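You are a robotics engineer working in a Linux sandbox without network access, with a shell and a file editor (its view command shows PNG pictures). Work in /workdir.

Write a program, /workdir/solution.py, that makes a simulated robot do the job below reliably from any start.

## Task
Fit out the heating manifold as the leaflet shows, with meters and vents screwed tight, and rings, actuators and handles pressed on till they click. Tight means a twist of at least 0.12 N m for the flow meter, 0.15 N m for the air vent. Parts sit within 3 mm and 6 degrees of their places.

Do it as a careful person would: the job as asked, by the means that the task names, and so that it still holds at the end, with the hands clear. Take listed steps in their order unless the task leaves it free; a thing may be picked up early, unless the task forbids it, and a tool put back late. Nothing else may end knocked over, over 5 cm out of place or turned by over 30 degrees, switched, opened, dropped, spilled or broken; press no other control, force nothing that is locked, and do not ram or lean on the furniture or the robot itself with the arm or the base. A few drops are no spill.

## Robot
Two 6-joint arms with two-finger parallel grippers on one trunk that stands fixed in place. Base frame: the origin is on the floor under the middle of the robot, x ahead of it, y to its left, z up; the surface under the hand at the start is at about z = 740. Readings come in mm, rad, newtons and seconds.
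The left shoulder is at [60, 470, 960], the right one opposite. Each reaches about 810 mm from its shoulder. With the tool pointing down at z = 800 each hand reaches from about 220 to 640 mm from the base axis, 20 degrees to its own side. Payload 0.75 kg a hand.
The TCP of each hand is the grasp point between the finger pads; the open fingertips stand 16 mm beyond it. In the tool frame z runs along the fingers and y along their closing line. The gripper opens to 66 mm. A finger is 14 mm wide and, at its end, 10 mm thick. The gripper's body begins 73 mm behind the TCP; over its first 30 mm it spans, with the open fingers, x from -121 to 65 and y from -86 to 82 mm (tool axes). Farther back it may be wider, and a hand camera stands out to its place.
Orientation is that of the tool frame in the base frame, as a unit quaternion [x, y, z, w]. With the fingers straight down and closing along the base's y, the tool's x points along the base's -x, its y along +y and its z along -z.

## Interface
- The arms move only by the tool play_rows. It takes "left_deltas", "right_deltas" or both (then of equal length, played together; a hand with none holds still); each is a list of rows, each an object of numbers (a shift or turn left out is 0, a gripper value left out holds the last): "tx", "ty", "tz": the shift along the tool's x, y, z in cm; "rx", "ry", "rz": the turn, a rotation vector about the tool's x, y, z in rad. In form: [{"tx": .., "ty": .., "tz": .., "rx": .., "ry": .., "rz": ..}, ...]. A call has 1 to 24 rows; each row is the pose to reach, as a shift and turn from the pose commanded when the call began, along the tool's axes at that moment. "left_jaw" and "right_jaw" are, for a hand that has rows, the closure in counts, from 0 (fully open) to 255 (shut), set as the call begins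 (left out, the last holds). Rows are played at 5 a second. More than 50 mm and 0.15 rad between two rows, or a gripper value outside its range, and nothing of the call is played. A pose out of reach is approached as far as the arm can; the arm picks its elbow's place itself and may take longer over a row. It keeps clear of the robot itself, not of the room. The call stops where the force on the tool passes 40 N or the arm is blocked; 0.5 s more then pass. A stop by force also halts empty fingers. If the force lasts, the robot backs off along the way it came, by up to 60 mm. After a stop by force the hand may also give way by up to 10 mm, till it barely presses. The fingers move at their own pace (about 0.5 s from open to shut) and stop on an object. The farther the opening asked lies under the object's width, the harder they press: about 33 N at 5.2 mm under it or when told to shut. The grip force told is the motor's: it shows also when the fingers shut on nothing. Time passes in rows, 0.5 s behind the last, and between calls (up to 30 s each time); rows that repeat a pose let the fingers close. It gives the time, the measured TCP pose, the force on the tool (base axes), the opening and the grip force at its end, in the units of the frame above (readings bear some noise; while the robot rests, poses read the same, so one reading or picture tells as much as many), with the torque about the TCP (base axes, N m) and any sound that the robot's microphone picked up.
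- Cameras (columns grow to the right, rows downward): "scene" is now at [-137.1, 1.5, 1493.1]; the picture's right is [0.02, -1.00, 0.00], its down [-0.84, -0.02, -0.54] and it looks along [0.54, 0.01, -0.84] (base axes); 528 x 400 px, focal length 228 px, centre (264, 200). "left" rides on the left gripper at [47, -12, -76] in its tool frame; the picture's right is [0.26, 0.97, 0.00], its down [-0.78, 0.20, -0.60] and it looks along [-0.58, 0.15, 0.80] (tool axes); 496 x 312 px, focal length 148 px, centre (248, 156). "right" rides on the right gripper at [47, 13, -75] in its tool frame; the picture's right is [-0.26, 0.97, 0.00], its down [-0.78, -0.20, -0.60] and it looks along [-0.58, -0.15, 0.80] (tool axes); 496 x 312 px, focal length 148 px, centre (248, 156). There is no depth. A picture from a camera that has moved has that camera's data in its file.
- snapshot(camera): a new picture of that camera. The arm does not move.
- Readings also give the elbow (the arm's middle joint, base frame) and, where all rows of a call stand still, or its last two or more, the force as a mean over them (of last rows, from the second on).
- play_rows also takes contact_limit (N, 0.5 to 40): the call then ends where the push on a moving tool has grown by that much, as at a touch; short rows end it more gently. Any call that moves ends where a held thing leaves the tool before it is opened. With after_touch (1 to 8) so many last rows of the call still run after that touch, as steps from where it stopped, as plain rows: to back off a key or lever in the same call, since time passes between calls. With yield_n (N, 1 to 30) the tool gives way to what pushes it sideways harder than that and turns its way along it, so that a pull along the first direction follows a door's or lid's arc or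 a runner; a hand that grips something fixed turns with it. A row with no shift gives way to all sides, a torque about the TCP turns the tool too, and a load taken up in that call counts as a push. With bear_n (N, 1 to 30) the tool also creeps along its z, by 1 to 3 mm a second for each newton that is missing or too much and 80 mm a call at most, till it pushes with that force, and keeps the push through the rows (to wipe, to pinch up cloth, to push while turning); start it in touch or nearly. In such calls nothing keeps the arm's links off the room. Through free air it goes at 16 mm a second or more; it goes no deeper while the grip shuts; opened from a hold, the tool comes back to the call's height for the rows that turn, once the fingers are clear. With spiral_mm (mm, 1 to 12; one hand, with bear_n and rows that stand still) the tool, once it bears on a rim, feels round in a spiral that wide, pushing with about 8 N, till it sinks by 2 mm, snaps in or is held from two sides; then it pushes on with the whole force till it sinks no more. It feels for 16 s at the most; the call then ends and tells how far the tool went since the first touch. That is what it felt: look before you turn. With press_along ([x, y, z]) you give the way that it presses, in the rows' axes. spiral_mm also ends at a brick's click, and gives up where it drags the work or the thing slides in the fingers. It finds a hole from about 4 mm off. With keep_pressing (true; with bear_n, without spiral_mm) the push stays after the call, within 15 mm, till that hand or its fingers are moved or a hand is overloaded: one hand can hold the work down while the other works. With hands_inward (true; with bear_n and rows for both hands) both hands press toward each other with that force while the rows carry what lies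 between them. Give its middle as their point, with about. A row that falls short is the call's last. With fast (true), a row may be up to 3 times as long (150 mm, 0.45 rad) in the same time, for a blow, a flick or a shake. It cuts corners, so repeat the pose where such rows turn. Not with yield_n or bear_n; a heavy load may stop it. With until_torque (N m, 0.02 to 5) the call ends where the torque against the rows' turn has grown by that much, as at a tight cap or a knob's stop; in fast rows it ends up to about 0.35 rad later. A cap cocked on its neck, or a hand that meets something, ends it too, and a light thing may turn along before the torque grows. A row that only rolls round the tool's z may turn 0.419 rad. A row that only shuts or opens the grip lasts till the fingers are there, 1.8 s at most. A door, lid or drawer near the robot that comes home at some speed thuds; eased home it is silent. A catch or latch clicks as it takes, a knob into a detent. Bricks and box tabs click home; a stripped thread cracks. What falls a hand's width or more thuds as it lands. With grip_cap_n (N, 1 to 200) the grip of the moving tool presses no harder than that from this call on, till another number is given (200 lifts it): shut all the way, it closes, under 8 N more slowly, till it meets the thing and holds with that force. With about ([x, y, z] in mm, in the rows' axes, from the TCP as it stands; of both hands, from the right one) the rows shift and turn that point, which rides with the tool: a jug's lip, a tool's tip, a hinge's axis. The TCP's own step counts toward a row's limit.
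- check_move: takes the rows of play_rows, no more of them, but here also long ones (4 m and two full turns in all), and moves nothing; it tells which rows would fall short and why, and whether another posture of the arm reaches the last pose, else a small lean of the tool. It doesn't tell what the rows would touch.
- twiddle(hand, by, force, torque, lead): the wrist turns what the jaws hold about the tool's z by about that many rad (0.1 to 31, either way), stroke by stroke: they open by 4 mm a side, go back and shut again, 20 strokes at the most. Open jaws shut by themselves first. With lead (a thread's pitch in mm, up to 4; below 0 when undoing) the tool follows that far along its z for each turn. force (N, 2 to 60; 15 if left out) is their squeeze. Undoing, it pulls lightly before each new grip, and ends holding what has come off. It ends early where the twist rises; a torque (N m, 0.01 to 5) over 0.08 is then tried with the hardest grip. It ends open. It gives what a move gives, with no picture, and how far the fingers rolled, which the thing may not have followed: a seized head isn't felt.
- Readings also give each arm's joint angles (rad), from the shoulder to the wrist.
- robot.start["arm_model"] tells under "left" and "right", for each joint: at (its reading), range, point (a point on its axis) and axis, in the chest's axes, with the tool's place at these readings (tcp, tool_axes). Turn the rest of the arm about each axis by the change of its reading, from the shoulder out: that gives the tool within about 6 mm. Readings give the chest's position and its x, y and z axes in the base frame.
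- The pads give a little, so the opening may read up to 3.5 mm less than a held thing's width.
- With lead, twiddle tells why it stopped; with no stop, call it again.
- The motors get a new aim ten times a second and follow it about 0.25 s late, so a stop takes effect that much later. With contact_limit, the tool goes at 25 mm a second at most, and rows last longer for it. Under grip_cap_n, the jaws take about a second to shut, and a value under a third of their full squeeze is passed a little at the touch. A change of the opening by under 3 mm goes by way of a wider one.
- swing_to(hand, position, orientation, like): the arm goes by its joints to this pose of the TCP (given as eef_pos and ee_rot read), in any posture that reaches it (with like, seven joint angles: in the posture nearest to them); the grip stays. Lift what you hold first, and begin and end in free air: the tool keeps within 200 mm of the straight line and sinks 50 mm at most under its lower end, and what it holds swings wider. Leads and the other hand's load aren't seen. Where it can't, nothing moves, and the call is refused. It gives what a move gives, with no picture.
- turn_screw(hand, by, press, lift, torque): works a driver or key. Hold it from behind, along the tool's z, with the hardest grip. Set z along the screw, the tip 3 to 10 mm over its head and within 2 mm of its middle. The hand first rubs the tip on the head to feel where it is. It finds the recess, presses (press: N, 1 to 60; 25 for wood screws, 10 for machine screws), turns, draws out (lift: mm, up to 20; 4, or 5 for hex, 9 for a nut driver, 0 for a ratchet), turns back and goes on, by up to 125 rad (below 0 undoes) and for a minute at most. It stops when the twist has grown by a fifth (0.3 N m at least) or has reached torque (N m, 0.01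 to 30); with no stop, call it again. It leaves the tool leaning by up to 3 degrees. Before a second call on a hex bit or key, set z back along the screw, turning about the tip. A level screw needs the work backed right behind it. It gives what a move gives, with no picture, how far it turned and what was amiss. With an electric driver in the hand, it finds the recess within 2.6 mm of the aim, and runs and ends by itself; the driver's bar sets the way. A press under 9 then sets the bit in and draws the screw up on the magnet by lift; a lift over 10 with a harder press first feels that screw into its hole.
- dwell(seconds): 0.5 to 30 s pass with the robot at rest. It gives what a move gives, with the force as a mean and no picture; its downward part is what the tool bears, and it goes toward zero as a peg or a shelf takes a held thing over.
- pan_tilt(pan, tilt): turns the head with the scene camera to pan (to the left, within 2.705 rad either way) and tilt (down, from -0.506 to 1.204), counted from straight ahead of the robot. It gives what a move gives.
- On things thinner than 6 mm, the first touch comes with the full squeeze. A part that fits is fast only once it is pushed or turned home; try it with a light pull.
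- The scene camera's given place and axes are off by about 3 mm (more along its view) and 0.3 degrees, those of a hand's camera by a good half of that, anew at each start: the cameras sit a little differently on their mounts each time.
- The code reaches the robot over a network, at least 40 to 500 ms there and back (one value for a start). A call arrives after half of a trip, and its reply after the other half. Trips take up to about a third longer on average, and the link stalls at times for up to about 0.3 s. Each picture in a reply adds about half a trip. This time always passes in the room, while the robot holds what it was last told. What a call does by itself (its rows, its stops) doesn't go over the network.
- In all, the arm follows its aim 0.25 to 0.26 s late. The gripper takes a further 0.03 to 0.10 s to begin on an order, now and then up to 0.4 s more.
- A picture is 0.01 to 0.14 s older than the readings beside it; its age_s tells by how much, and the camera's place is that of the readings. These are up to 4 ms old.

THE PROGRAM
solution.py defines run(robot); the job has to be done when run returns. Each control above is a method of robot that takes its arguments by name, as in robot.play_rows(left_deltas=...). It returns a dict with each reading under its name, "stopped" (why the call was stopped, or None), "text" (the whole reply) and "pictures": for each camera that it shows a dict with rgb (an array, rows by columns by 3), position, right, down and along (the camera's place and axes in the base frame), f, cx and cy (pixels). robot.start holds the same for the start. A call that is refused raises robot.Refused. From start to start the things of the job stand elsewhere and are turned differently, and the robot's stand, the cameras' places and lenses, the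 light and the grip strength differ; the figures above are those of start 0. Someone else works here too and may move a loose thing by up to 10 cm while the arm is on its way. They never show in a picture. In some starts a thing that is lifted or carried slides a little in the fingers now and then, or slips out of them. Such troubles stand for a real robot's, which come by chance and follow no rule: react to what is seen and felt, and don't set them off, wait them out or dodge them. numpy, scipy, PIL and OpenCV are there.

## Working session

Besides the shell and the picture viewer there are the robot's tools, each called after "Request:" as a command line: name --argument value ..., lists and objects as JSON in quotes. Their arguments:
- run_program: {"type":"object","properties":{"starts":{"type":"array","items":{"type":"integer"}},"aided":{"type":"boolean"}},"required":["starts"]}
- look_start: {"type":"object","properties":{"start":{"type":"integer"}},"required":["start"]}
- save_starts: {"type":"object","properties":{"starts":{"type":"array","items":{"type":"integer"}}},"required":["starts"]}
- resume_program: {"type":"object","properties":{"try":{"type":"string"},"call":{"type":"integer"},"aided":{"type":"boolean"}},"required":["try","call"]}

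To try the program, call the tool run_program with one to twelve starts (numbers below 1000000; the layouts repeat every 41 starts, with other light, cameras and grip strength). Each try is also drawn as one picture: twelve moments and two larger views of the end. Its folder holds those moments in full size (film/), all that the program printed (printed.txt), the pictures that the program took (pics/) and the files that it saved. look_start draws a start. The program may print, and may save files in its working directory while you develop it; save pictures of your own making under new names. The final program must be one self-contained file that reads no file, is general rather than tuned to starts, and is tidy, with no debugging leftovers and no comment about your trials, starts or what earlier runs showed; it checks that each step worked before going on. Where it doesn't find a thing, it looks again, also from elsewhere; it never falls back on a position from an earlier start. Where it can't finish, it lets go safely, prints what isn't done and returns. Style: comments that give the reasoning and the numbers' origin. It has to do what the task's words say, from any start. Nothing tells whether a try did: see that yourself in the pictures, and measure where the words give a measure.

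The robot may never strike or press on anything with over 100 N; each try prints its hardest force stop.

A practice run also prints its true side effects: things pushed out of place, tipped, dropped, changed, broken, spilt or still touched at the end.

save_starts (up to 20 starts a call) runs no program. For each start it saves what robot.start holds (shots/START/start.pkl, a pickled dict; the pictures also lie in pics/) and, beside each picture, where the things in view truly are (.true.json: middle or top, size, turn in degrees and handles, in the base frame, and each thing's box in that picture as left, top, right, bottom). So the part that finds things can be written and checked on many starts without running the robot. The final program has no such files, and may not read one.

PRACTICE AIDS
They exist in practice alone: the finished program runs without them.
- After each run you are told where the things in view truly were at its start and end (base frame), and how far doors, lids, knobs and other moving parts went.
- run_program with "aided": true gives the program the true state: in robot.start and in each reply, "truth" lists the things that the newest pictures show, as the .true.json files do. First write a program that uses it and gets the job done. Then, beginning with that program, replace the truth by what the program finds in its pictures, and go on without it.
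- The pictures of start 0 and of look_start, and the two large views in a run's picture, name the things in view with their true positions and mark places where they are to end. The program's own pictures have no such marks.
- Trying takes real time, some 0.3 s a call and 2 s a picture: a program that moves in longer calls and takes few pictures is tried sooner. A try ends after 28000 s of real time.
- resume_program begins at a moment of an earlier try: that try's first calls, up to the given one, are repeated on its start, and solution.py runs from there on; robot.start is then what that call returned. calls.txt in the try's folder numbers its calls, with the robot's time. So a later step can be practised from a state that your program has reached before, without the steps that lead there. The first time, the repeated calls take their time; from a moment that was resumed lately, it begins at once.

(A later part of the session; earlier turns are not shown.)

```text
the inlet cap slipped out
not done: inlet cap on the blue bar at -187

start 1046: the program ran to its end; ended at 2798 s after 1300 calls; force stops 0; side effects: none; picture: runs/045_start1046/film.png
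truly, at the start (base frame, mm): valve insert middle [507.0, 107.0, 769.0], turned 87.0 degrees; valve insert middle [516.0, 261.0, 769.0], turned 59.0 degrees; valve insert middle [370.0, 361.0, 755.0], turned 87.0 degrees; dial thermometer middle [351.0, -40.0, 757.0], turned -115.0 degrees; inlet cap middle [359.0, 287.0, 759.0], turned 90.0 degrees; dial thermometer middle [484.0, -44.0, 757.0], turned 57.0 degrees; inlet cap middle [456.0, 74.0, 764.0], turned -168.0 degrees; flow meter middle [470.0, 280.0, 792.0], turned 156.0 degrees; lock ring middle [601.0, 368.0, 746.0], turned 4.0 degrees; valve actuator middle [677.0, 227.0, 766.0], turned -51.0 degrees; flow meter middle [355.0, 87.0, 776.0], turned -130.0 degrees; valve actuator middle [414.0, 202.0, 780.0], turned -21.0 degrees; flow meter middle [449.0, 18.0, 790.0], turned -12.0 degrees; lock ring middle [508.0, 351.0, 746.0], turned -140.0 degrees; valve actuator middle [604.0, 133.0, 780.0], turned -90.0 degrees; air vent middle [684.0, 299.0, 773.0], turned -133.0 degrees
truly, at the end (base frame, mm): dial thermometer middle [403.0, -224.0, 838.0], turned -98.0 degrees; inlet cap middle [467.0, -112.0, 820.0], turned 18.0 degrees; dial thermometer middle [494.0, -195.0, 858.0], turned 74.0 degrees; inlet cap middle [376.0, -141.0, 800.0], turned -162.0 degrees; flow meter middle [510.0, -242.0, 876.0], turned 174.0 degrees; valve actuator middle [419.0, -272.0, 852.0], turned -13.0 degrees; flow meter middle [525.0, -290.0, 876.0], turned -112.0 degrees; valve actuator middle [450.0, -367.0, 852.0], turned -3.0 degrees; flow meter middle [541.0, -338.0, 876.0], turned 6.0 degrees; valve actuator middle [434.0, -320.0, 852.0], turned -72.0 degrees; air vent middle [557.0, -385.0, 874.0], turned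 -116.0 degrees; red wing handle middle [478.0, -145.0, 861.0], turned 108.0 degrees; air vent middle [465.0, -415.0, 854.0], turned 55.0 degrees; blue wing handle middle [387.0, -174.0, 841.0], turned -72.0 degrees; clip pack middle [462.0, 490.0, 749.0], turned -86.0 degrees; brown site box right inner wall middle [454.0, 599.0, 741.0], turned to 0.0 degrees (shut 90.0, open 0.0)
truly, parts that move: brown site box right inner wall turns from 90 (shut) to 0 (open) degrees: 0 at the start, 0 to 0 on the way, 0 at the end
: the left arm goes for the lock ring at [550. 186. 761.]
lock ring on the red bar at -50: the right arm goes for the lock ring at [412.  14. 760.]
valve insert on the blue bar at 50: the left arm goes for the valve insert at [507. 101. 769.]
valve insert on the blue bar at 50: the right arm goes for the valve insert at [432. -58. 756.]
valve insert on the blue bar at 0: the left arm goes for the valve insert at [372. 356. 755.]
valve insert on the blue bar at 0: the right arm goes for the valve insert at [432. -58. 756.]
valve insert on the blue bar at -50: the left arm goes for the valve insert at [578. 231. 769.]
valve insert on the blue bar at -50: the right arm goes for the valve insert at [432. -58. 756.]
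actuator on the blue bar at 50: the left arm goes for the actuator at [414. 197. 780.]
actuator on the blue bar at 50: the right arm goes for the actuator at [412.  14. 780.]
actuator on the blue bar at 0: the left arm goes for the actuator at [603. 126. 780.]
actuator on the blue bar at 0: the right arm goes for the actuator at [412.  14. 780.]
actuator on the blue bar at -50: the left arm goes for the actuator at [677. 219. 766.]
there is no room for the hand
actuator on the blue bar at -50: the left arm goes for the actuator at [395. 372. 766.]
actuator on the blue bar at -50: the right arm goes for the actuator at [504.  42. 780.]
air vent on the red bar at 100: the left arm goes for the air vent at [686. 291. 774.]
air vent on the red bar at 100: the right arm goes for the air vent at [412.  14. 788.]
air vent on the blue bar at 100: the left arm goes for the air vent at [569.  81. 769.]
air vent on the blue bar at 100: the right arm goes for the air vent at [412.  14. 788.]
thermometer on the red bar at -100: the right arm goes for the thermometer at [482. -50. 757.]
thermometer on the blue bar at -100: the right arm goes for the thermometer at [349. -44. 757.]
there is no room for the hand
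thermometer on the blue bar at -100: the right arm goes for the thermometer at [350. -45. 757.]
blue handle on the blue bar at -153: the right arm goes for the blue handle at [618. -54. 751.]
blue handle on the blue bar at -153: the right arm goes for the blue handle at [618. -54. 751.]
red handle on the red bar at -153: the right arm goes for the red handle at [400.  92. 764.]
inlet cap on the red bar at -187: the left arm goes for the inlet cap at [360. 282. 759.]
inlet cap on the blue bar at -187: the right arm goes for the inlet cap at [455.  68. 764.]

start 1047: the program ran to its end; ended at 2561 s after 1224 calls; force stops 0; side effects: none; picture: runs/045_start1047/film.png
truly, at the start (base frame, mm): valve insert middle [295.0, 19.0, 755.0], turned 74.0 degrees; valve insert middle [567.0, 132.0, 769.0], turned -54.0 degrees; valve insert middle [512.0, 175.0, 769.0], turned 112.0 degrees; dial thermometer middle [401.0, 283.0, 757.0], turned -43.0 degrees; inlet cap middle [391.0, -52.0, 764.0], turned 86.0 degrees; dial thermometer middle [432.0, 64.0, 771.0], turned -157.0 degrees; inlet cap middle [308.0, -117.0, 750.0], turned -123.0 degrees; flow meter middle [505.0, 57.0, 790.0], turned 84.0 degrees; lock ring middle [324.0, 289.0, 746.0], turned 81.0 degrees; valve actuator middle [567.0, 228.0, 780.0], turned -3.0 degrees; flow meter middle [310.0, 116.0, 776.0], turned -112.0 degrees; lock ring middle [499.0, 285.0, 746.0], turned -58.0 degrees; valve actuator middle [638.0, 271.0, 766.0], turned 155.0 degrees; flow meter middle [486.0, -86.0, 776.0], turned 131.0 degrees; lock ring middle [627.0, 187.0, 746.0], turned -57.0 degrees; valve actuator middle [374.0, 77.0, 780.0], turned -95.0 degrees
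truly, at the end (base frame, mm): dial thermometer middle [401.0, 283.0, 757.0], turned -43.0 degrees; inlet cap middle [391.0, -52.0, 764.0], turned 86.0 degrees; dial thermometer middle [432.0, 64.0, 771.0], turned -157.0 degrees; inlet cap middle [308.0, -117.0, 750.0], turned -123.0 degrees; flow meter middle [499.0, -296.0, 876.0], turned 19.0 degrees; lock ring middle [497.0, -396.0, 868.0], turned 80.0 degrees; valve actuator middle [402.0, -343.0, 852.0], turned 40.0 degrees; flow meter middle [498.0, -346.0, 876.0], turned 56.0 degrees; lock ring middle [499.0, -296.0, 868.0], turned 29.0 degrees; valve actuator middle [403.0, -293.0, 852.0], turned -153.0 degrees; flow meter middle [497.0, -396.0, 876.0], turned 129.0 degrees; lock ring middle [498.0, -346.0, 868.0], turned -19.0 degrees; valve actuator middle [401.0, -393.0, 852.0], turned -76.0 degrees; air vent middle [605.0, 288.0, 773.0], turned 93.0 degrees; red wing handle middle [309.0, 200.0, 750.0], turned 95.0 degrees; air vent middle [495.0, -446.0, 874.0], turned 51.0 degrees
ar at 0: the right arm goes for the flow meter at [314. 116. 776.]
flow meter on the red bar at -50: the right arm goes for the flow meter at [509.  57. 790.]
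lock ring on the red bar at 50: the left arm goes for the lock ring at [328. 289. 747.]
lock ring on the red bar at 50: the right arm goes for the lock ring at [368.  10. 760.]
lock ring on the red bar at 0: the left arm goes for the lock ring at [630. 187. 747.]
lock ring on the red bar at 0: the right arm goes for the lock ring at [368.  10. 760.]
lock ring on the red bar at -50: the left arm goes for the lock ring at [502. 285. 747.]
lock ring on the red bar at -50: the right arm goes for the lock ring at [368.  10. 760.]
valve insert on the blue bar at 50: the right arm goes for the valve insert at [299.  19. 755.]
valve insert on the blue bar at 0: the left arm goes for the valve insert at [571. 132. 770.]
looking for a missing air vent
valve insert on the blue bar at 0: the right arm goes for the valve insert at [371.  10. 770.]
the valve insert slipped out
looking for a missing valve insert
valve insert on the blue bar at 0: the right arm goes for the valve insert at [374.  16. 769.]
valve insert on the blue bar at -50: the left arm goes for the valve insert at [516. 175. 769.]
valve insert on the blue bar at -50: the right arm goes for the valve insert at [368.  10. 770.]
actuator on the blue bar at 50: the right arm goes for the actuator at [378.  77. 780.]
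actuator on the blue bar at 0: the left arm goes for the actuator at [571. 226. 780.]
actuator on the blue bar at 0: the right arm goes for the actuator at [376.  22. 780.]
actuator on the blue bar at -50: the left arm goes for the actuator at [643. 271. 766.]
actuator on the blue bar at -50: the right arm goes for the actuator at [376.  22. 780.]
air vent on the red bar at 100: the right arm goes for the air vent at [551. -97. 773.]
air vent on the blue bar at 100: the left arm goes for the air vent at [610. 284. 755.]
the air vent slipped out
looking for a missing air vent
no air vent could be got at
no air vent could be got at
no air vent could be got at
no air vent could be got at
no air vent is to be seen, from any of four sides
not done: air vent on the blue bar at 100
not done: thermometer on the red bar at -100
not done: thermometer on the blue bar at -100
not done: blue handle on the blue bar at -153
not done: red handle on the red bar at -153
not done: inlet cap on the red bar at -187
not done: inlet cap on the blue bar at -187

start 1050: the program ran to its end; ended at 2692 s after 1255 calls; force stops 0; side effects: none; picture: runs/045_start1050/film.png
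truly, at the start (base frame, mm): valve insert middle [512.0, 110.0, 769.0], turned 27.0 degrees; valve insert middle [354.0, -17.0, 755.0], turned 151.0 degrees; valve insert middle [519.0, 44.0, 769.0], turned -138.0 degrees; dial thermometer middle [599.0, 308.0, 757.0], turned -137.0 degrees; inlet cap middle [464.0, 40.0, 764.0], turned -90.0 degrees; dial thermometer middle [412.0, -63.0, 771.0], turned 101.0 degrees; inlet cap middle [681.0, 131.0, 750.0], turned -64.0 degrees; flow meter middle [440.0, 157.0, 790.0], turned 128.0 degrees; lock ring middle [505.0, 309.0, 746.0], turned -120.0 degrees; valve actuator middle [587.0, 246.0, 780.0], turned -99.0 degrees; flow meter middle [373.0, 298.0, 776.0], turned 54.0 degrees; lock ring middle [681.0, 192.0, 746.0], turned 154.0 degrees; valve actuator middle [584.0, 178.0, 780.0], turned -67.0 degrees; flow meter middle [341.0, -77.0, 776.0], turned -20.0 degrees; lock ring middle [359.0, 34.0, 754.0], turned 78.0 degrees; valve actuator middle [429.0, 315.0, 766.0], turned 7.0 degrees
truly, at the end (base frame, mm): dial thermometer middle [406.0, -284.0, 838.0], turned 121.0 degrees; inlet cap middle [470.0, -172.0, 819.0], turned 19.0 degrees; dial thermometer middle [496.0, -255.0, 858.0], turned -33.0 degrees; inlet cap middle [378.0, -202.0, 800.0], turned 18.0 degrees; flow meter middle [528.0, -350.0, 876.0], turned 68.0 degrees; lock ring middle [528.0, -350.0, 868.0], turned -111.0 degrees; valve actuator middle [452.0, -427.0, 852.0], turned -111.0 degrees; flow meter middle [512.0, -302.0, 876.0], turned -47.0 degrees; lock ring middle [512.0, -302.0, 868.0], turned -139.0 degrees; valve actuator middle [421.0, -332.0, 852.0], turned -128.0 degrees; flow meter middle [543.0, -397.0, 876.0], turned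 -1.0 degrees; lock ring middle [543.0, -397.0, 868.0], turned 43.0 degrees; valve actuator middle [437.0, -380.0, 852.0], turned -64.0 degrees; air vent middle [559.0, -445.0, 874.0], turned 112.0 degrees; red wing handle middle [480.0, -204.0, 861.0], turned -72.0 degrees; air vent middle [468.0, -475.0, 854.0], turned 140.0 degrees
truly, parts that move: brown site box right front ear turns from 90 (shut) to 0 (open) degrees: -0 at the start, -0 to -0 on the way, -0 at the end; brown site box right inner wall turns from 90 (shut) to 0 (open) degrees: 0 at the start, 0 to 0 on the way, 0 at the end
 ring at [412.   6. 760.]
lock ring on the red bar at -50: the left arm goes for the lock ring at [682. 202. 747.]
lock ring on the red bar at -50: the right arm goes for the lock ring at [412.   6. 760.]
there is no room for the hand
lock ring on the red bar at -50: the right arm goes for the lock ring at [413.   8. 760.]
valve insert on the blue bar at 50: the right arm goes for the valve insert at [358. -10. 755.]
valve insert on the blue bar at 0: the left arm goes for the valve insert at [515. 119. 769.]
valve insert on the blue bar at 0: the right arm goes for the valve insert at [344. -38. 756.]
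valve insert on the blue bar at -50: the left arm goes for the valve insert at [522.  53. 769.]
valve insert on the blue bar at -50: the right arm goes for the valve insert at [344. -38. 756.]
actuator on the blue bar at 50: the left arm goes for the actuator at [589. 256. 780.]
actuator on the blue bar at 50: the right arm goes for the actuator at [412.  18. 780.]
actuator on the blue bar at 0: the left arm goes for the actuator at [431. 324. 766.]
actuator on the blue bar at 0: the right arm goes for the actuator at [412.  18. 780.]
actuator on the blue bar at -50: the left arm goes for the actuator at [587. 188. 780.]
actuator on the blue bar at -50: the right arm goes for the actuator at [412.  18. 780.]
air vent on the red bar at 100: the right arm goes for the air vent at [413.  78. 787.]
air vent on the blue bar at 100: the right arm goes for the air vent at [383. 160. 788.]
thermometer on the red bar at -100: the right arm goes for the thermometer at [413. -52. 766.]
thermometer on the blue bar at -100: the left arm goes for the thermometer at [601. 318. 757.]
thermometer on the blue bar at -100: the right arm goes for the thermometer at [424. -10. 771.]
blue handle on the blue bar at -153: the right arm goes for the blue handle at [ 461. -110.  751.]
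red handle on the red bar at -153: the right arm goes for the red handle at [597. -98. 750.]
red handle on the red bar at -153: the right arm goes for the red handle at [597. -98. 750.]
inlet cap on the red bar at -187: the right arm goes for the inlet cap at [467.  48. 764.]
inlet cap on the blue bar at -187: the left arm goes for the inlet cap at [684. 141. 750.]
there is no room for the hand
no inlet cap could be got at
inlet cap on the blue bar at -187: the left arm goes for the inlet cap at [685. 141. 750.]
inlet cap on the blue bar at -187: the right arm goes for the inlet cap at [464.  50. 764.]

start 1051: the program ran to its end; ended at 3755 s after 2126 calls; force stops 0; side effects: none; picture: runs/045_start1051/film.png
truly, at the start (base frame, mm): valve insert middle [381.0, 35.0, 769.0], turned 26.0 degrees; dial thermometer middle [481.0, 114.0, 766.0], turned -21.0 degrees; inlet cap middle [471.0, 357.0, 750.0], turned -148.0 degrees; dial thermometer middle [387.0, -39.0, 757.0], turned -22.0 degrees; inlet cap middle [574.0, 36.0, 764.0], turned 112.0 degrees; flow meter middle [627.0, 303.0, 776.0], turned -54.0 degrees; lock ring middle [410.0, 348.0, 746.0], turned 5.0 degrees; valve actuator middle [540.0, 174.0, 780.0], turned -175.0 degrees; flow meter middle [325.0, 238.0, 790.0], turned 158.0 degrees; lock ring middle [377.0, 269.0, 760.0], turned 4.0 degrees; valve actuator middle [352.0, 374.0, 766.0], turned 33.0 degrees; flow meter middle [378.0, 107.0, 790.0], turned 38.0 degrees; valve actuator middle [299.0, 296.0, 766.0], turned -67.0 degrees; air vent middle [555.0, 368.0, 773.0], turned 30.0 degrees; red wing handle middle [496.0, -58.0, 750.0], turned -18.0 degrees; air vent middle [295.0, 16.0, 773.0], turned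 147.0 degrees
truly, at the end (base frame, mm): dial thermometer middle [406.0, -194.0, 838.0], turned 84.0 degrees; inlet cap middle [505.0, -110.0, 820.0], turned 178.0 degrees; dial thermometer middle [501.0, -197.0, 858.0], turned 26.0 degrees; inlet cap middle [409.0, -107.0, 800.0], turned -2.0 degrees; flow meter middle [499.0, -247.0, 876.0], turned -51.0 degrees; valve actuator middle [400.0, -344.0, 852.0], turned -176.0 degrees; flow meter middle [498.0, -297.0, 876.0], turned 155.0 degrees; valve actuator middle [402.0, -294.0, 852.0], turned 31.0 degrees; valve actuator middle [403.0, -244.0, 852.0], turned -69.0 degrees; air vent middle [398.0, -394.0, 854.0], turned 79.0 degrees; red wing handle middle [503.0, -144.0, 861.0], turned 88.0 degrees; air vent middle [494.0, -397.0, 874.0], turned -105.0 degrees; blue wing handle middle [407.0, -141.0, 841.0], turned 88.0 degrees; clip pack middle [412.0, 490.0, 749.0], turned -86.0 degrees; brown site box right inner wall middle [404.0, 599.0, 741.0], turned to 0.0 degrees (shut 90.0, open 0.0); brown site box right front ear middle [323.0, 662.0, 741.0], turned to -0.0 degrees (shut 90.0, open 0.0)
truly, parts that move: brown site box right inner wall turns from 90 (shut) to 0 (open) degrees: 0 at the start, 0 to 0 on the way, 0 at the end; brown site box right front ear turns from 90 (shut) to 0 (open) degrees: -0 at the start, -0 to -0 on the way, -0 at the end
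 vent at [287.   9. 755.]
air vent on the blue bar at 100: the left arm goes for the air vent at [553. 367. 773.]
air vent on the blue bar at 100: the right arm goes for the air vent at [376.  42. 788.]
thermometer on the red bar at -100: the right arm goes for the thermometer at [384. -40. 757.]
thermometer on the blue bar at -100: the left arm goes for the thermometer at [478. 113. 766.]
there is no room for the hand
thermometer on the blue bar at -100: the right arm goes for the thermometer at [379.  72. 767.]
blue handle on the blue bar at -153: the right arm goes for the blue handle at [342. 165. 764.]
red handle on the red bar at -153: the right arm goes for the red handle at [492. -59. 750.]
inlet cap on the red bar at -187: the left arm goes for the inlet cap at [468. 356. 750.]
the inlet cap on the red bar at -187 stuck 16 mm short
the inlet cap on the red bar at -187 stuck 17 mm short
inlet cap on the red bar at -187: the left arm goes for the inlet cap at [416. 379. 750.]
the inlet cap on the red bar at -187 stuck 16 mm short
the inlet cap on the red bar at -187 stuck 16 mm short
inlet cap on the red bar at -187: the left arm goes for the inlet cap at [417. 378. 750.]
the inlet cap on the red bar at -187 stuck 17 mm short
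the inlet cap on the red bar at -187 stuck 17 mm short
inlet cap on the red bar at -187: the left arm goes for the inlet cap at [417. 379. 750.]
the inlet cap on the red bar at -187 stuck 16 mm short
the inlet cap on the red bar at -187 stuck 16 mm short
inlet cap on the red bar at -187: the left arm goes for the inlet cap at [416. 377. 750.]
the inlet cap on the red bar at -187 stuck 15 mm short
the inlet cap on the red bar at -187 stuck 12 mm short
inlet cap on the red bar at -187: the right arm goes for the inlet cap at [377.  69. 773.]
inlet cap on the blue bar at -187: the left arm goes for the inlet cap at [571.  35. 764.]
the inlet cap on the blue bar at -187 stuck 16 mm short
the inlet cap on the blue bar at -187 stuck 16 mm short
inlet cap on the blue bar at -187: the left arm goes for the inlet cap at [417. 378. 750.]
the inlet cap on the blue bar at -187 stuck 16 mm short
the inlet cap on the blue bar at -187 stuck 16 mm short
inlet cap on the blue bar at -187: the left arm goes for the inlet cap at [417. 380. 750.]
the inlet cap on the blue bar at -187 stuck 17 mm short
the inlet cap on the blue bar at -187 stuck 16 mm short
inlet cap on the blue bar at -187: the right arm goes for the inlet cap at [382.  69. 773.]

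start 1053: the program ran to its end; ended at 2152 s after 1235 calls; force stops 0; side effects: none; picture: runs/045_start1053/film.png
truly, at the start (base frame, mm): valve insert middle [466.0, 264.0, 769.0], turned 95.0 degrees; valve insert middle [659.0, 292.0, 755.0], turned 151.0 degrees; valve insert middle [378.0, 314.0, 755.0], turned -173.0 degrees; dial thermometer middle [597.0, 254.0, 771.0], turned 30.0 degrees; inlet cap middle [351.0, -119.0, 750.0], turned 142.0 degrees; dial thermometer middle [491.0, 176.0, 771.0], turned -30.0 degrees; inlet cap middle [409.0, 173.0, 764.0], turned 74.0 degrees; flow meter middle [541.0, 307.0, 776.0], turned 60.0 degrees; lock ring middle [360.0, 101.0, 754.0], turned -159.0 degrees; valve actuator middle [592.0, 160.0, 780.0], turned 138.0 degrees; flow meter middle [665.0, 151.0, 776.0], turned 15.0 degrees; lock ring middle [410.0, -99.0, 746.0], turned -165.0 degrees; valve actuator middle [672.0, 216.0, 766.0], turned 88.0 degrees; flow meter middle [343.0, 197.0, 776.0], turned 129.0 degrees; lock ring middle [540.0, -113.0, 746.0], turned -106.0 degrees; valve actuator middle [566.0, 23.0, 780.0], turned -64.0 degrees
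truly, at the end (base frame, mm): dial thermometer middle [455.0, -243.0, 838.0], turned 66.0 degrees; inlet cap middle [456.0, -155.0, 800.0], turned 179.0 degrees; dial thermometer middle [551.0, -245.0, 858.0], turned 8.0 degrees; inlet cap middle [552.0, -157.0, 819.0], turned -1.0 degrees; flow meter middle [549.0, -344.0, 876.0], turned -31.0 degrees; lock ring middle [549.0, -344.0, 868.0], turned 136.0 degrees; valve actuator middle [452.0, -393.0, 852.0], turned 147.0 degrees; flow meter middle [550.0, -294.0, 876.0], turned 14.0 degrees; lock ring middle [548.0, -394.0, 868.0], turned -166.0 degrees; valve actuator middle [453.0, -343.0, 852.0], turned 56.0 degrees; flow meter middle [548.0, -394.0, 876.0], turned 128.0 degrees; lock ring middle [550.0, -294.0, 868.0], turned -106.0 degrees; valve actuator middle [454.0, -293.0, 852.0], turned -65.0 degrees; air vent middle [452.0, -443.0, 854.0], turned 142.0 degrees; red wing handle middle [552.0, -191.0, 861.0], turned -91.0 degrees; air vent middle [547.0, -444.0, 874.0], turned -29.0 degrees
 insert at [467. 263. 769.]
valve insert on the blue bar at 0: the right arm goes for the valve insert at [404. -30. 770.]
valve insert on the blue bar at -50: the left arm goes for the valve insert at [379. 313. 755.]
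valve insert on the blue bar at -50: the right arm goes for the valve insert at [404. -30. 770.]
actuator on the blue bar at 50: the left arm goes for the actuator at [594. 160. 780.]
actuator on the blue bar at 50: the right arm goes for the actuator at [420.   2. 780.]
actuator on the blue bar at 0: the left arm goes for the actuator at [673. 216. 766.]
actuator on the blue bar at 0: the right arm goes for the actuator at [420.   2. 780.]
actuator on the blue bar at -50: the left arm goes for the actuator at [568.  22. 780.]
actuator on the blue bar at -50: the right arm goes for the actuator at [420.   2. 780.]
air vent on the red bar at 100: the right arm goes for the air vent at [519.  30. 787.]
air vent on the blue bar at 100: the right arm goes for the air vent at [ 614. -110.  773.]
thermometer on the red bar at -100: the left arm goes for the thermometer at [598. 253. 771.]
thermometer on the red bar at -100: the right arm goes for the thermometer at [416.  -2. 771.]
the thermometer isn't where it was
thermometer on the red bar at -100: the left arm goes for the thermometer at [492. 175. 771.]
thermometer on the red bar at -100: the right arm goes for the thermometer at [412. -10. 771.]
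thermometer on the blue bar at -100: the left arm goes for the thermometer at [463.  20. 771.]
thermometer on the blue bar at -100: the right arm goes for the thermometer at [488.  14. 773.]
there is no room for the hand
thermometer on the blue bar at -100: the right arm goes for the blue handle at [465. -46. 764.]
thermometer on the blue bar at -100: the right arm goes for the blue handle at [412. -34. 764.]
thermometer on the blue bar at -100: the right arm goes for the thermometer at [488.  13. 773.]
blue handle on the blue bar at -153: the right arm goes for the blue handle at [413. -34. 764.]
red handle on the red bar at -153: the left arm goes for the red handle at [428.  67. 764.]
red handle on the red bar at -153: the right arm goes for the red handle at [432.  34. 764.]
inlet cap on the red bar at -187: the left arm goes for the inlet cap at [410. 172. 764.]
inlet cap on the red bar at -187: the right arm goes for the inlet cap at [432.  34. 773.]
inlet cap on the blue bar at -187: the right arm goes for the inlet cap at [ 353. -120.  750.]

start 1063: the program ran to its end; ended at 2593 s after 1470 calls; force stops 0; side effects: none; picture: runs/045_start1063/film.png
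truly, at the start (base frame, mm): valve insert middle [352.0, 217.0, 755.0], turned 89.0 degrees; valve insert middle [608.0, 309.0, 755.0], turned -98.0 degrees; valve insert middle [565.0, 19.0, 769.0], turned -143.0 degrees; dial thermometer middle [626.0, -93.0, 757.0], turned 35.0 degrees; inlet cap middle [664.0, 243.0, 750.0], turned 142.0 degrees; dial thermometer middle [484.0, -19.0, 771.0], turned -79.0 degrees; inlet cap middle [628.0, -7.0, 764.0], turned 168.0 degrees; flow meter middle [425.0, -40.0, 790.0], turned -69.0 degrees; lock ring middle [452.0, 73.0, 760.0], turned -91.0 degrees; valve actuator middle [604.0, 227.0, 780.0], turned -90.0 degrees; flow meter middle [489.0, 329.0, 776.0], turned 144.0 degrees; lock ring middle [398.0, 119.0, 760.0], turned -165.0 degrees; valve actuator middle [604.0, 155.0, 780.0], turned -90.0 degrees; flow meter middle [376.0, -46.0, 790.0], turned 95.0 degrees; lock ring middle [344.0, 269.0, 746.0], turned -15.0 degrees; valve actuator middle [690.0, 138.0, 766.0], turned 87.0 degrees
truly, at the end (base frame, mm): dial thermometer middle [420.0, -257.0, 838.0], turned -24.0 degrees; inlet cap middle [499.0, -154.0, 820.0], turned -170.0 degrees; dial thermometer middle [514.0, -240.0, 858.0], turned -120.0 degrees; inlet cap middle [405.0, -171.0, 799.0], turned -170.0 degrees; flow meter middle [531.0, -339.0, 876.0], turned -59.0 degrees; lock ring middle [531.0, -339.0, 868.0], turned -21.0 degrees; valve actuator middle [445.0, -405.0, 852.0], turned -140.0 degrees; flow meter middle [523.0, -290.0, 876.0], turned -176.0 degrees; lock ring middle [540.0, -388.0, 868.0], turned -154.0 degrees; valve actuator middle [437.0, -355.0, 852.0], turned -91.0 degrees; flow meter middle [540.0, -388.0, 876.0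], turned 104.0 degrees; lock ring middle [523.0, -290.0, 868.0], turned 94.0 degrees; valve actuator middle [428.0, -306.0, 852.0], turned 127.0 degrees; air vent middle [454.0, -454.0, 854.0], turned -112.0 degrees; red wing handle middle [505.0, -188.0, 861.0], turned -80.0 degrees; air vent middle [548.0, -438.0, 874.0], turned 47.0 degrees
at 0: the right arm goes for the valve insert at [404. -34. 770.]
valve insert on the blue bar at -50: the left arm goes for the valve insert at [566.  24. 769.]
valve insert on the blue bar at -50: the right arm goes for the valve insert at [404. -34. 770.]
actuator on the blue bar at 50: the left arm goes for the actuator at [603. 232. 780.]
actuator on the blue bar at 50: the right arm goes for the actuator at [420.  -2. 780.]
actuator on the blue bar at 0: the left arm goes for the actuator at [604. 160. 780.]
actuator on the blue bar at 0: the right arm goes for the actuator at [420.  -2. 780.]
actuator on the blue bar at -50: the left arm goes for the actuator at [690. 144. 766.]
actuator on the blue bar at -50: the right arm goes for the actuator at [420.  -2. 780.]
air vent on the red bar at 100: the left arm goes for the air vent at [507. 185. 787.]
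air vent on the red bar at 100: the right arm goes for the air vent at [420.  -2. 788.]
air vent on the blue bar at 100: the left arm goes for the air vent at [432. 292. 773.]
air vent on the blue bar at 100: the right arm goes for the air vent at [420.  -2. 788.]
thermometer on the red bar at -100: the right arm goes for the thermometer at [485. -15. 771.]
thermometer on the blue bar at -100: the right arm goes for the thermometer at [628. -88. 757.]
thermometer on the blue bar at -100: the right arm goes for the thermometer at [628. -88. 757.]
blue handle on the blue bar at -153: the right arm goes for the blue handle at [ 403. -101.  751.]
red handle on the red bar at -153: the right arm goes for the red handle at [ 478. -100.  750.]
inlet cap on the red bar at -187: the left arm goes for the inlet cap at [663. 248. 750.]
the fingers met something on their way to the inlet cap
inlet cap on the red bar at -187: the left arm goes for the inlet cap at [663. 248. 750.]
inlet cap on the red bar at -187: the right arm goes for the inlet cap at [432.  34. 764.]
inlet cap on the blue bar at -187: the right arm goes for the inlet cap at [630.  -2. 764.]
looking for a missing inlet cap
inlet cap on the blue bar at -187: the left arm goes for the inlet cap at [629.  -2. 764.]
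looking for a missing inlet cap
inlet cap on the blue bar at -187: the right arm goes for the inlet cap at [629.  -2. 764.]
looking for a missing inlet cap
inlet cap on the blue bar at -187: the right arm goes for the inlet cap at [615.  -9. 764.]
inlet cap on the blue bar at -187: the right arm goes for the inlet cap at [404. -30. 764.]

start 1064: the program ran to its end; ended at 1916 s after 1025 calls; force stops 0; side effects: hm insert2 on the floor; picture: runs/045_start1064/film.png
truly, at the start (base frame, mm): valve insert middle [371.0, 182.0, 769.0], turned -34.0 degrees; valve insert middle [349.0, 338.0, 755.0], turned -162.0 degrees; valve insert middle [301.0, 264.0, 755.0], turned -135.0 degrees; dial thermometer middle [452.0, 342.0, 757.0], turned 29.0 degrees; inlet cap middle [446.0, 107.0, 764.0], turned 98.0 degrees; dial thermometer middle [463.0, -59.0, 757.0], turned 90.0 degrees; inlet cap middle [559.0, 145.0, 764.0], turned 87.0 degrees; flow meter middle [537.0, 42.0, 790.0], turned -91.0 degrees; lock ring middle [447.0, 174.0, 760.0], turned 172.0 degrees; valve actuator middle [554.0, 277.0, 780.0], turned -90.0 degrees; flow meter middle [498.0, 38.0, 790.0], turned -91.0 degrees; lock ring middle [377.0, 250.0, 760.0], turned 155.0 degrees; valve actuator middle [415.0, 15.0, 780.0], turned -51.0 degrees; flow meter middle [263.0, 34.0, 749.0], turned -113.0 degrees; lock ring middle [546.0, -42.0, 746.0], turned 43.0 degrees; valve actuator middle [623.0, 272.0, 766.0], turned -150.0 degrees
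truly, at the end (base frame, mm): valve insert middle [400.0, -344.0, 836.0], turned -67.0 degrees; valve insert middle [401.0, -294.0, 836.0], turned 136.0 degrees; dial thermometer middle [452.0, 342.0, 757.0], turned 29.0 degrees; inlet cap middle [446.0, 107.0, 764.0], turned 98.0 degrees; dial thermometer middle [286.0, 34.0, 757.0], turned 90.0 degrees; inlet cap middle [559.0, 145.0, 764.0], turned 87.0 degrees; flow meter middle [498.0, -298.0, 876.0], turned -144.0 degrees; lock ring middle [498.0, -298.0, 868.0], turned 139.0 degrees; valve actuator middle [554.0, 277.0, 780.0], turned -90.0 degrees; flow meter middle [496.0, -348.0, 876.0], turned -71.0 degrees; lock ring middle [496.0, -348.0, 868.0], turned -173.0 degrees; valve actuator middle [415.0, 15.0, 780.0], turned -51.0 degrees; flow meter middle [499.0, -248.0, 876.0], turned 78.0 degrees; lock ring middle [499.0, -248.0, 868.0], turned 69.0 degrees; valve actuator middle [623.0, 272.0, 766.0], turned -150.0 degrees; air vent middle [559.0, 222.0, 787.0], turned -154.0 degrees
 arm goes for the flow meter at [504.  31. 790.]
flow meter on the red bar at 0: the right arm goes for the flow meter at [543.  34. 790.]
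flow meter on the red bar at -50: the left arm goes for the flow meter at [269.  30. 751.]
flow meter on the red bar at -50: the right arm goes for the flow meter at [380.  70. 766.]
lock ring on the red bar at 50: the left arm goes for the lock ring at [385. 245. 761.]
lock ring on the red bar at 50: the right arm goes for the lock ring at [360.   6. 760.]
lock ring on the red bar at 0: the left arm goes for the lock ring at [454. 168. 761.]
lock ring on the red bar at 0: the right arm goes for the lock ring at [360.   6. 760.]
lock ring on the red bar at -50: the right arm goes for the thermometer at [468. -66. 757.]
lock ring on the red bar at -50: the right arm goes for the lock ring at [551. -49. 747.]
looking for a missing lock ring
lock ring on the red bar at -50: the right arm goes for the lock ring at [550. -49. 747.]
looking for a missing lock ring
lock ring on the red bar at -50: the right arm goes for the lock ring at [449. -49. 747.]
valve insert on the blue bar at 50: the left arm goes for the valve insert at [378. 177. 769.]
valve insert on the blue bar at 50: the right arm goes for the valve insert at [360.  10. 770.]
valve insert on the blue bar at 0: the left arm goes for the valve insert at [309. 259. 755.]
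the valve insert slipped out
looking for a missing valve insert
valve insert on the blue bar at 0: the left arm goes for the valve insert at [358. 333. 755.]
valve insert on the blue bar at 0: the right arm goes for the valve insert at [360.   6. 770.]
valve insert on the blue bar at -50: the left arm goes for the valve insert at [287. 317. 749.]
the valve insert slipped out
looking for a missing valve insert
no valve insert could be got at
no valve insert could be got at
no valve insert could be got at
no valve insert could be got at
no valve insert is to be seen, from any of four sides
not done: valve insert on the blue bar at -50
not done: actuator on the blue bar at 50
not done: actuator on the blue bar at 0
not done: actuator on the blue bar at -50
not done: air vent on the red bar at 100
not done: air vent on the blue bar at 100
not done: thermometer on the red bar at -100
not done: thermometer on the blue bar at -100
not done: blue handle on the blue bar at -153
not done: red handle on the red bar at -153
not done: inlet cap on the red bar at -187
not done: inlet cap on the blue bar at -187
```

```bash
cd /workdir; ls runs/045_start1047 runs/045_start1047/pics | head -20; ls runs/045_start1047/pics | wc -l; head -5 runs/045_start1047/calls.txt | cut -c1-300; cat runs/045_start1047/pics/$(ls runs/045_start1047/pics | grep json | sed -n 60p) | cut -c1-600
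```

```text
runs/045_start1047:
calls.txt
film
film.png
pics
printed.txt
solution.py

runs/045_start1047/pics:
000_left.json
000_left.png
000_right.json
000_right.png
000_scene.json
000_scene.png
008_left.json
008_left.png
011_left.json
011_left.png
013_left.json
562
1 2.3 s swing_to
2 7.4 s play_rows
3 8.5 s swing_to
4 14.0 s play_rows
5 16.5 s play_rows
{"position": [498.3, 13.1, 950.5], "right": [-0.8789, 0.387, -0.2789], "down": [0.1931, 0.8231, 0.534], "along": [0.4363, 0.4154, -0.7982], "f": 148.2, "cx": 248.0, "cy": 156.0, "age_s": 0.035}
```

View /workdir/runs/045_start1047/film.png

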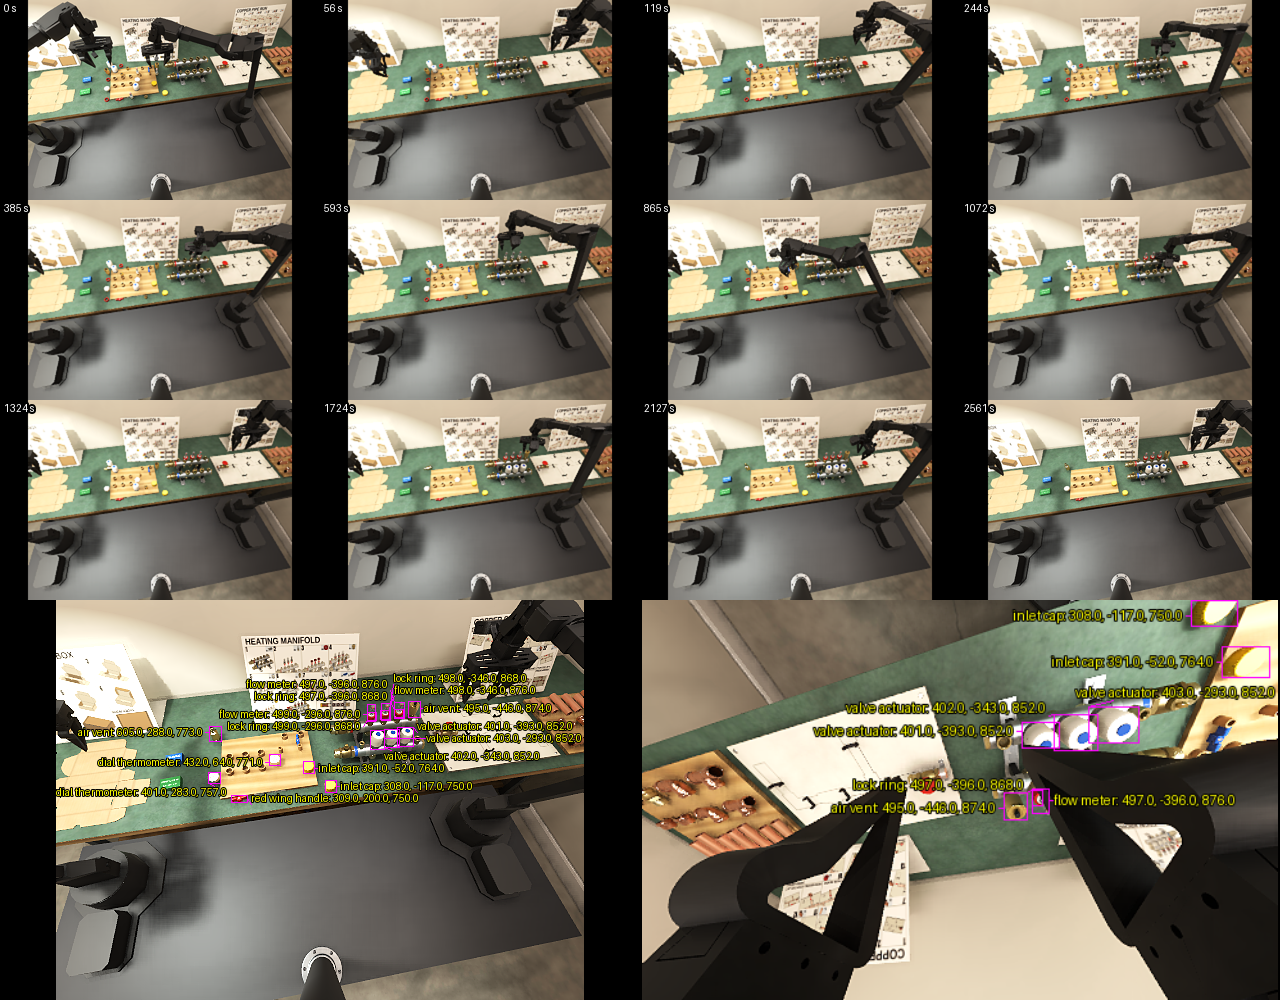

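```bash
cd /workdir; wc -l src/*.py; ls runs | tail -14; tail -30 runs/045_start1047/printed.txt
```

```text
   120 src/a_base.py
   312 src/b_arm.py
   107 src/c_calib.py
   130 src/d_kit.py
   174 src/e_net.py
   359 src/f_scene.py
   477 src/g_plan.py
   658 src/h_work.py
   207 src/i_job.py
    43 src/j_weights.py
  2587 total
044_start390
044_start402
045_start1026
045_start1027
045_start1028
045_start1029
045_start1030
045_start1046
045_start1047
045_start1050
045_start1051
045_start1053
045_start1063
045_start1064
valve insert on the blue bar at 50: the right arm goes for the valve insert at [299.  19. 755.]
valve insert on the blue bar at 0: the left arm goes for the valve insert at [571. 132. 770.]
looking for a missing air vent
valve insert on the blue bar at 0: the right arm goes for the valve insert at [371.  10. 770.]
the valve insert slipped out
looking for a missing valve insert
valve insert on the blue bar at 0: the right arm goes for the valve insert at [374.  16. 769.]
valve insert on the blue bar at -50: the left arm goes for the valve insert at [516. 175. 769.]
valve insert on the blue bar at -50: the right arm goes for the valve insert at [368.  10. 770.]
actuator on the blue bar at 50: the right arm goes for the actuator at [378.  77. 780.]
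actuator on the blue bar at 0: the left arm goes for the actuator at [571. 226. 780.]
actuator on the blue bar at 0: the right arm goes for the actuator at [376.  22. 780.]
actuator on the blue bar at -50: the left arm goes for the actuator at [643. 271. 766.]
actuator on the blue bar at -50: the right arm goes for the actuator at [376.  22. 780.]
air vent on the red bar at 100: the right arm goes for the air vent at [551. -97. 773.]
air vent on the blue bar at 100: the left arm goes for the air vent at [610. 284. 755.]
the air vent slipped out
looking for a missing air vent
no air vent could be got at
no air vent could be got at
no air vent could be got at
no air vent could be got at
no air vent is to be seen, from any of four sides
not done: air vent on the blue bar at 100
not done: thermometer on the red bar at -100
not done: thermometer on the blue bar at -100
not done: blue handle on the blue bar at -153
not done: red handle on the red bar at -153
not done: inlet cap on the red bar at -187
not done: inlet cap on the blue bar at -187
```

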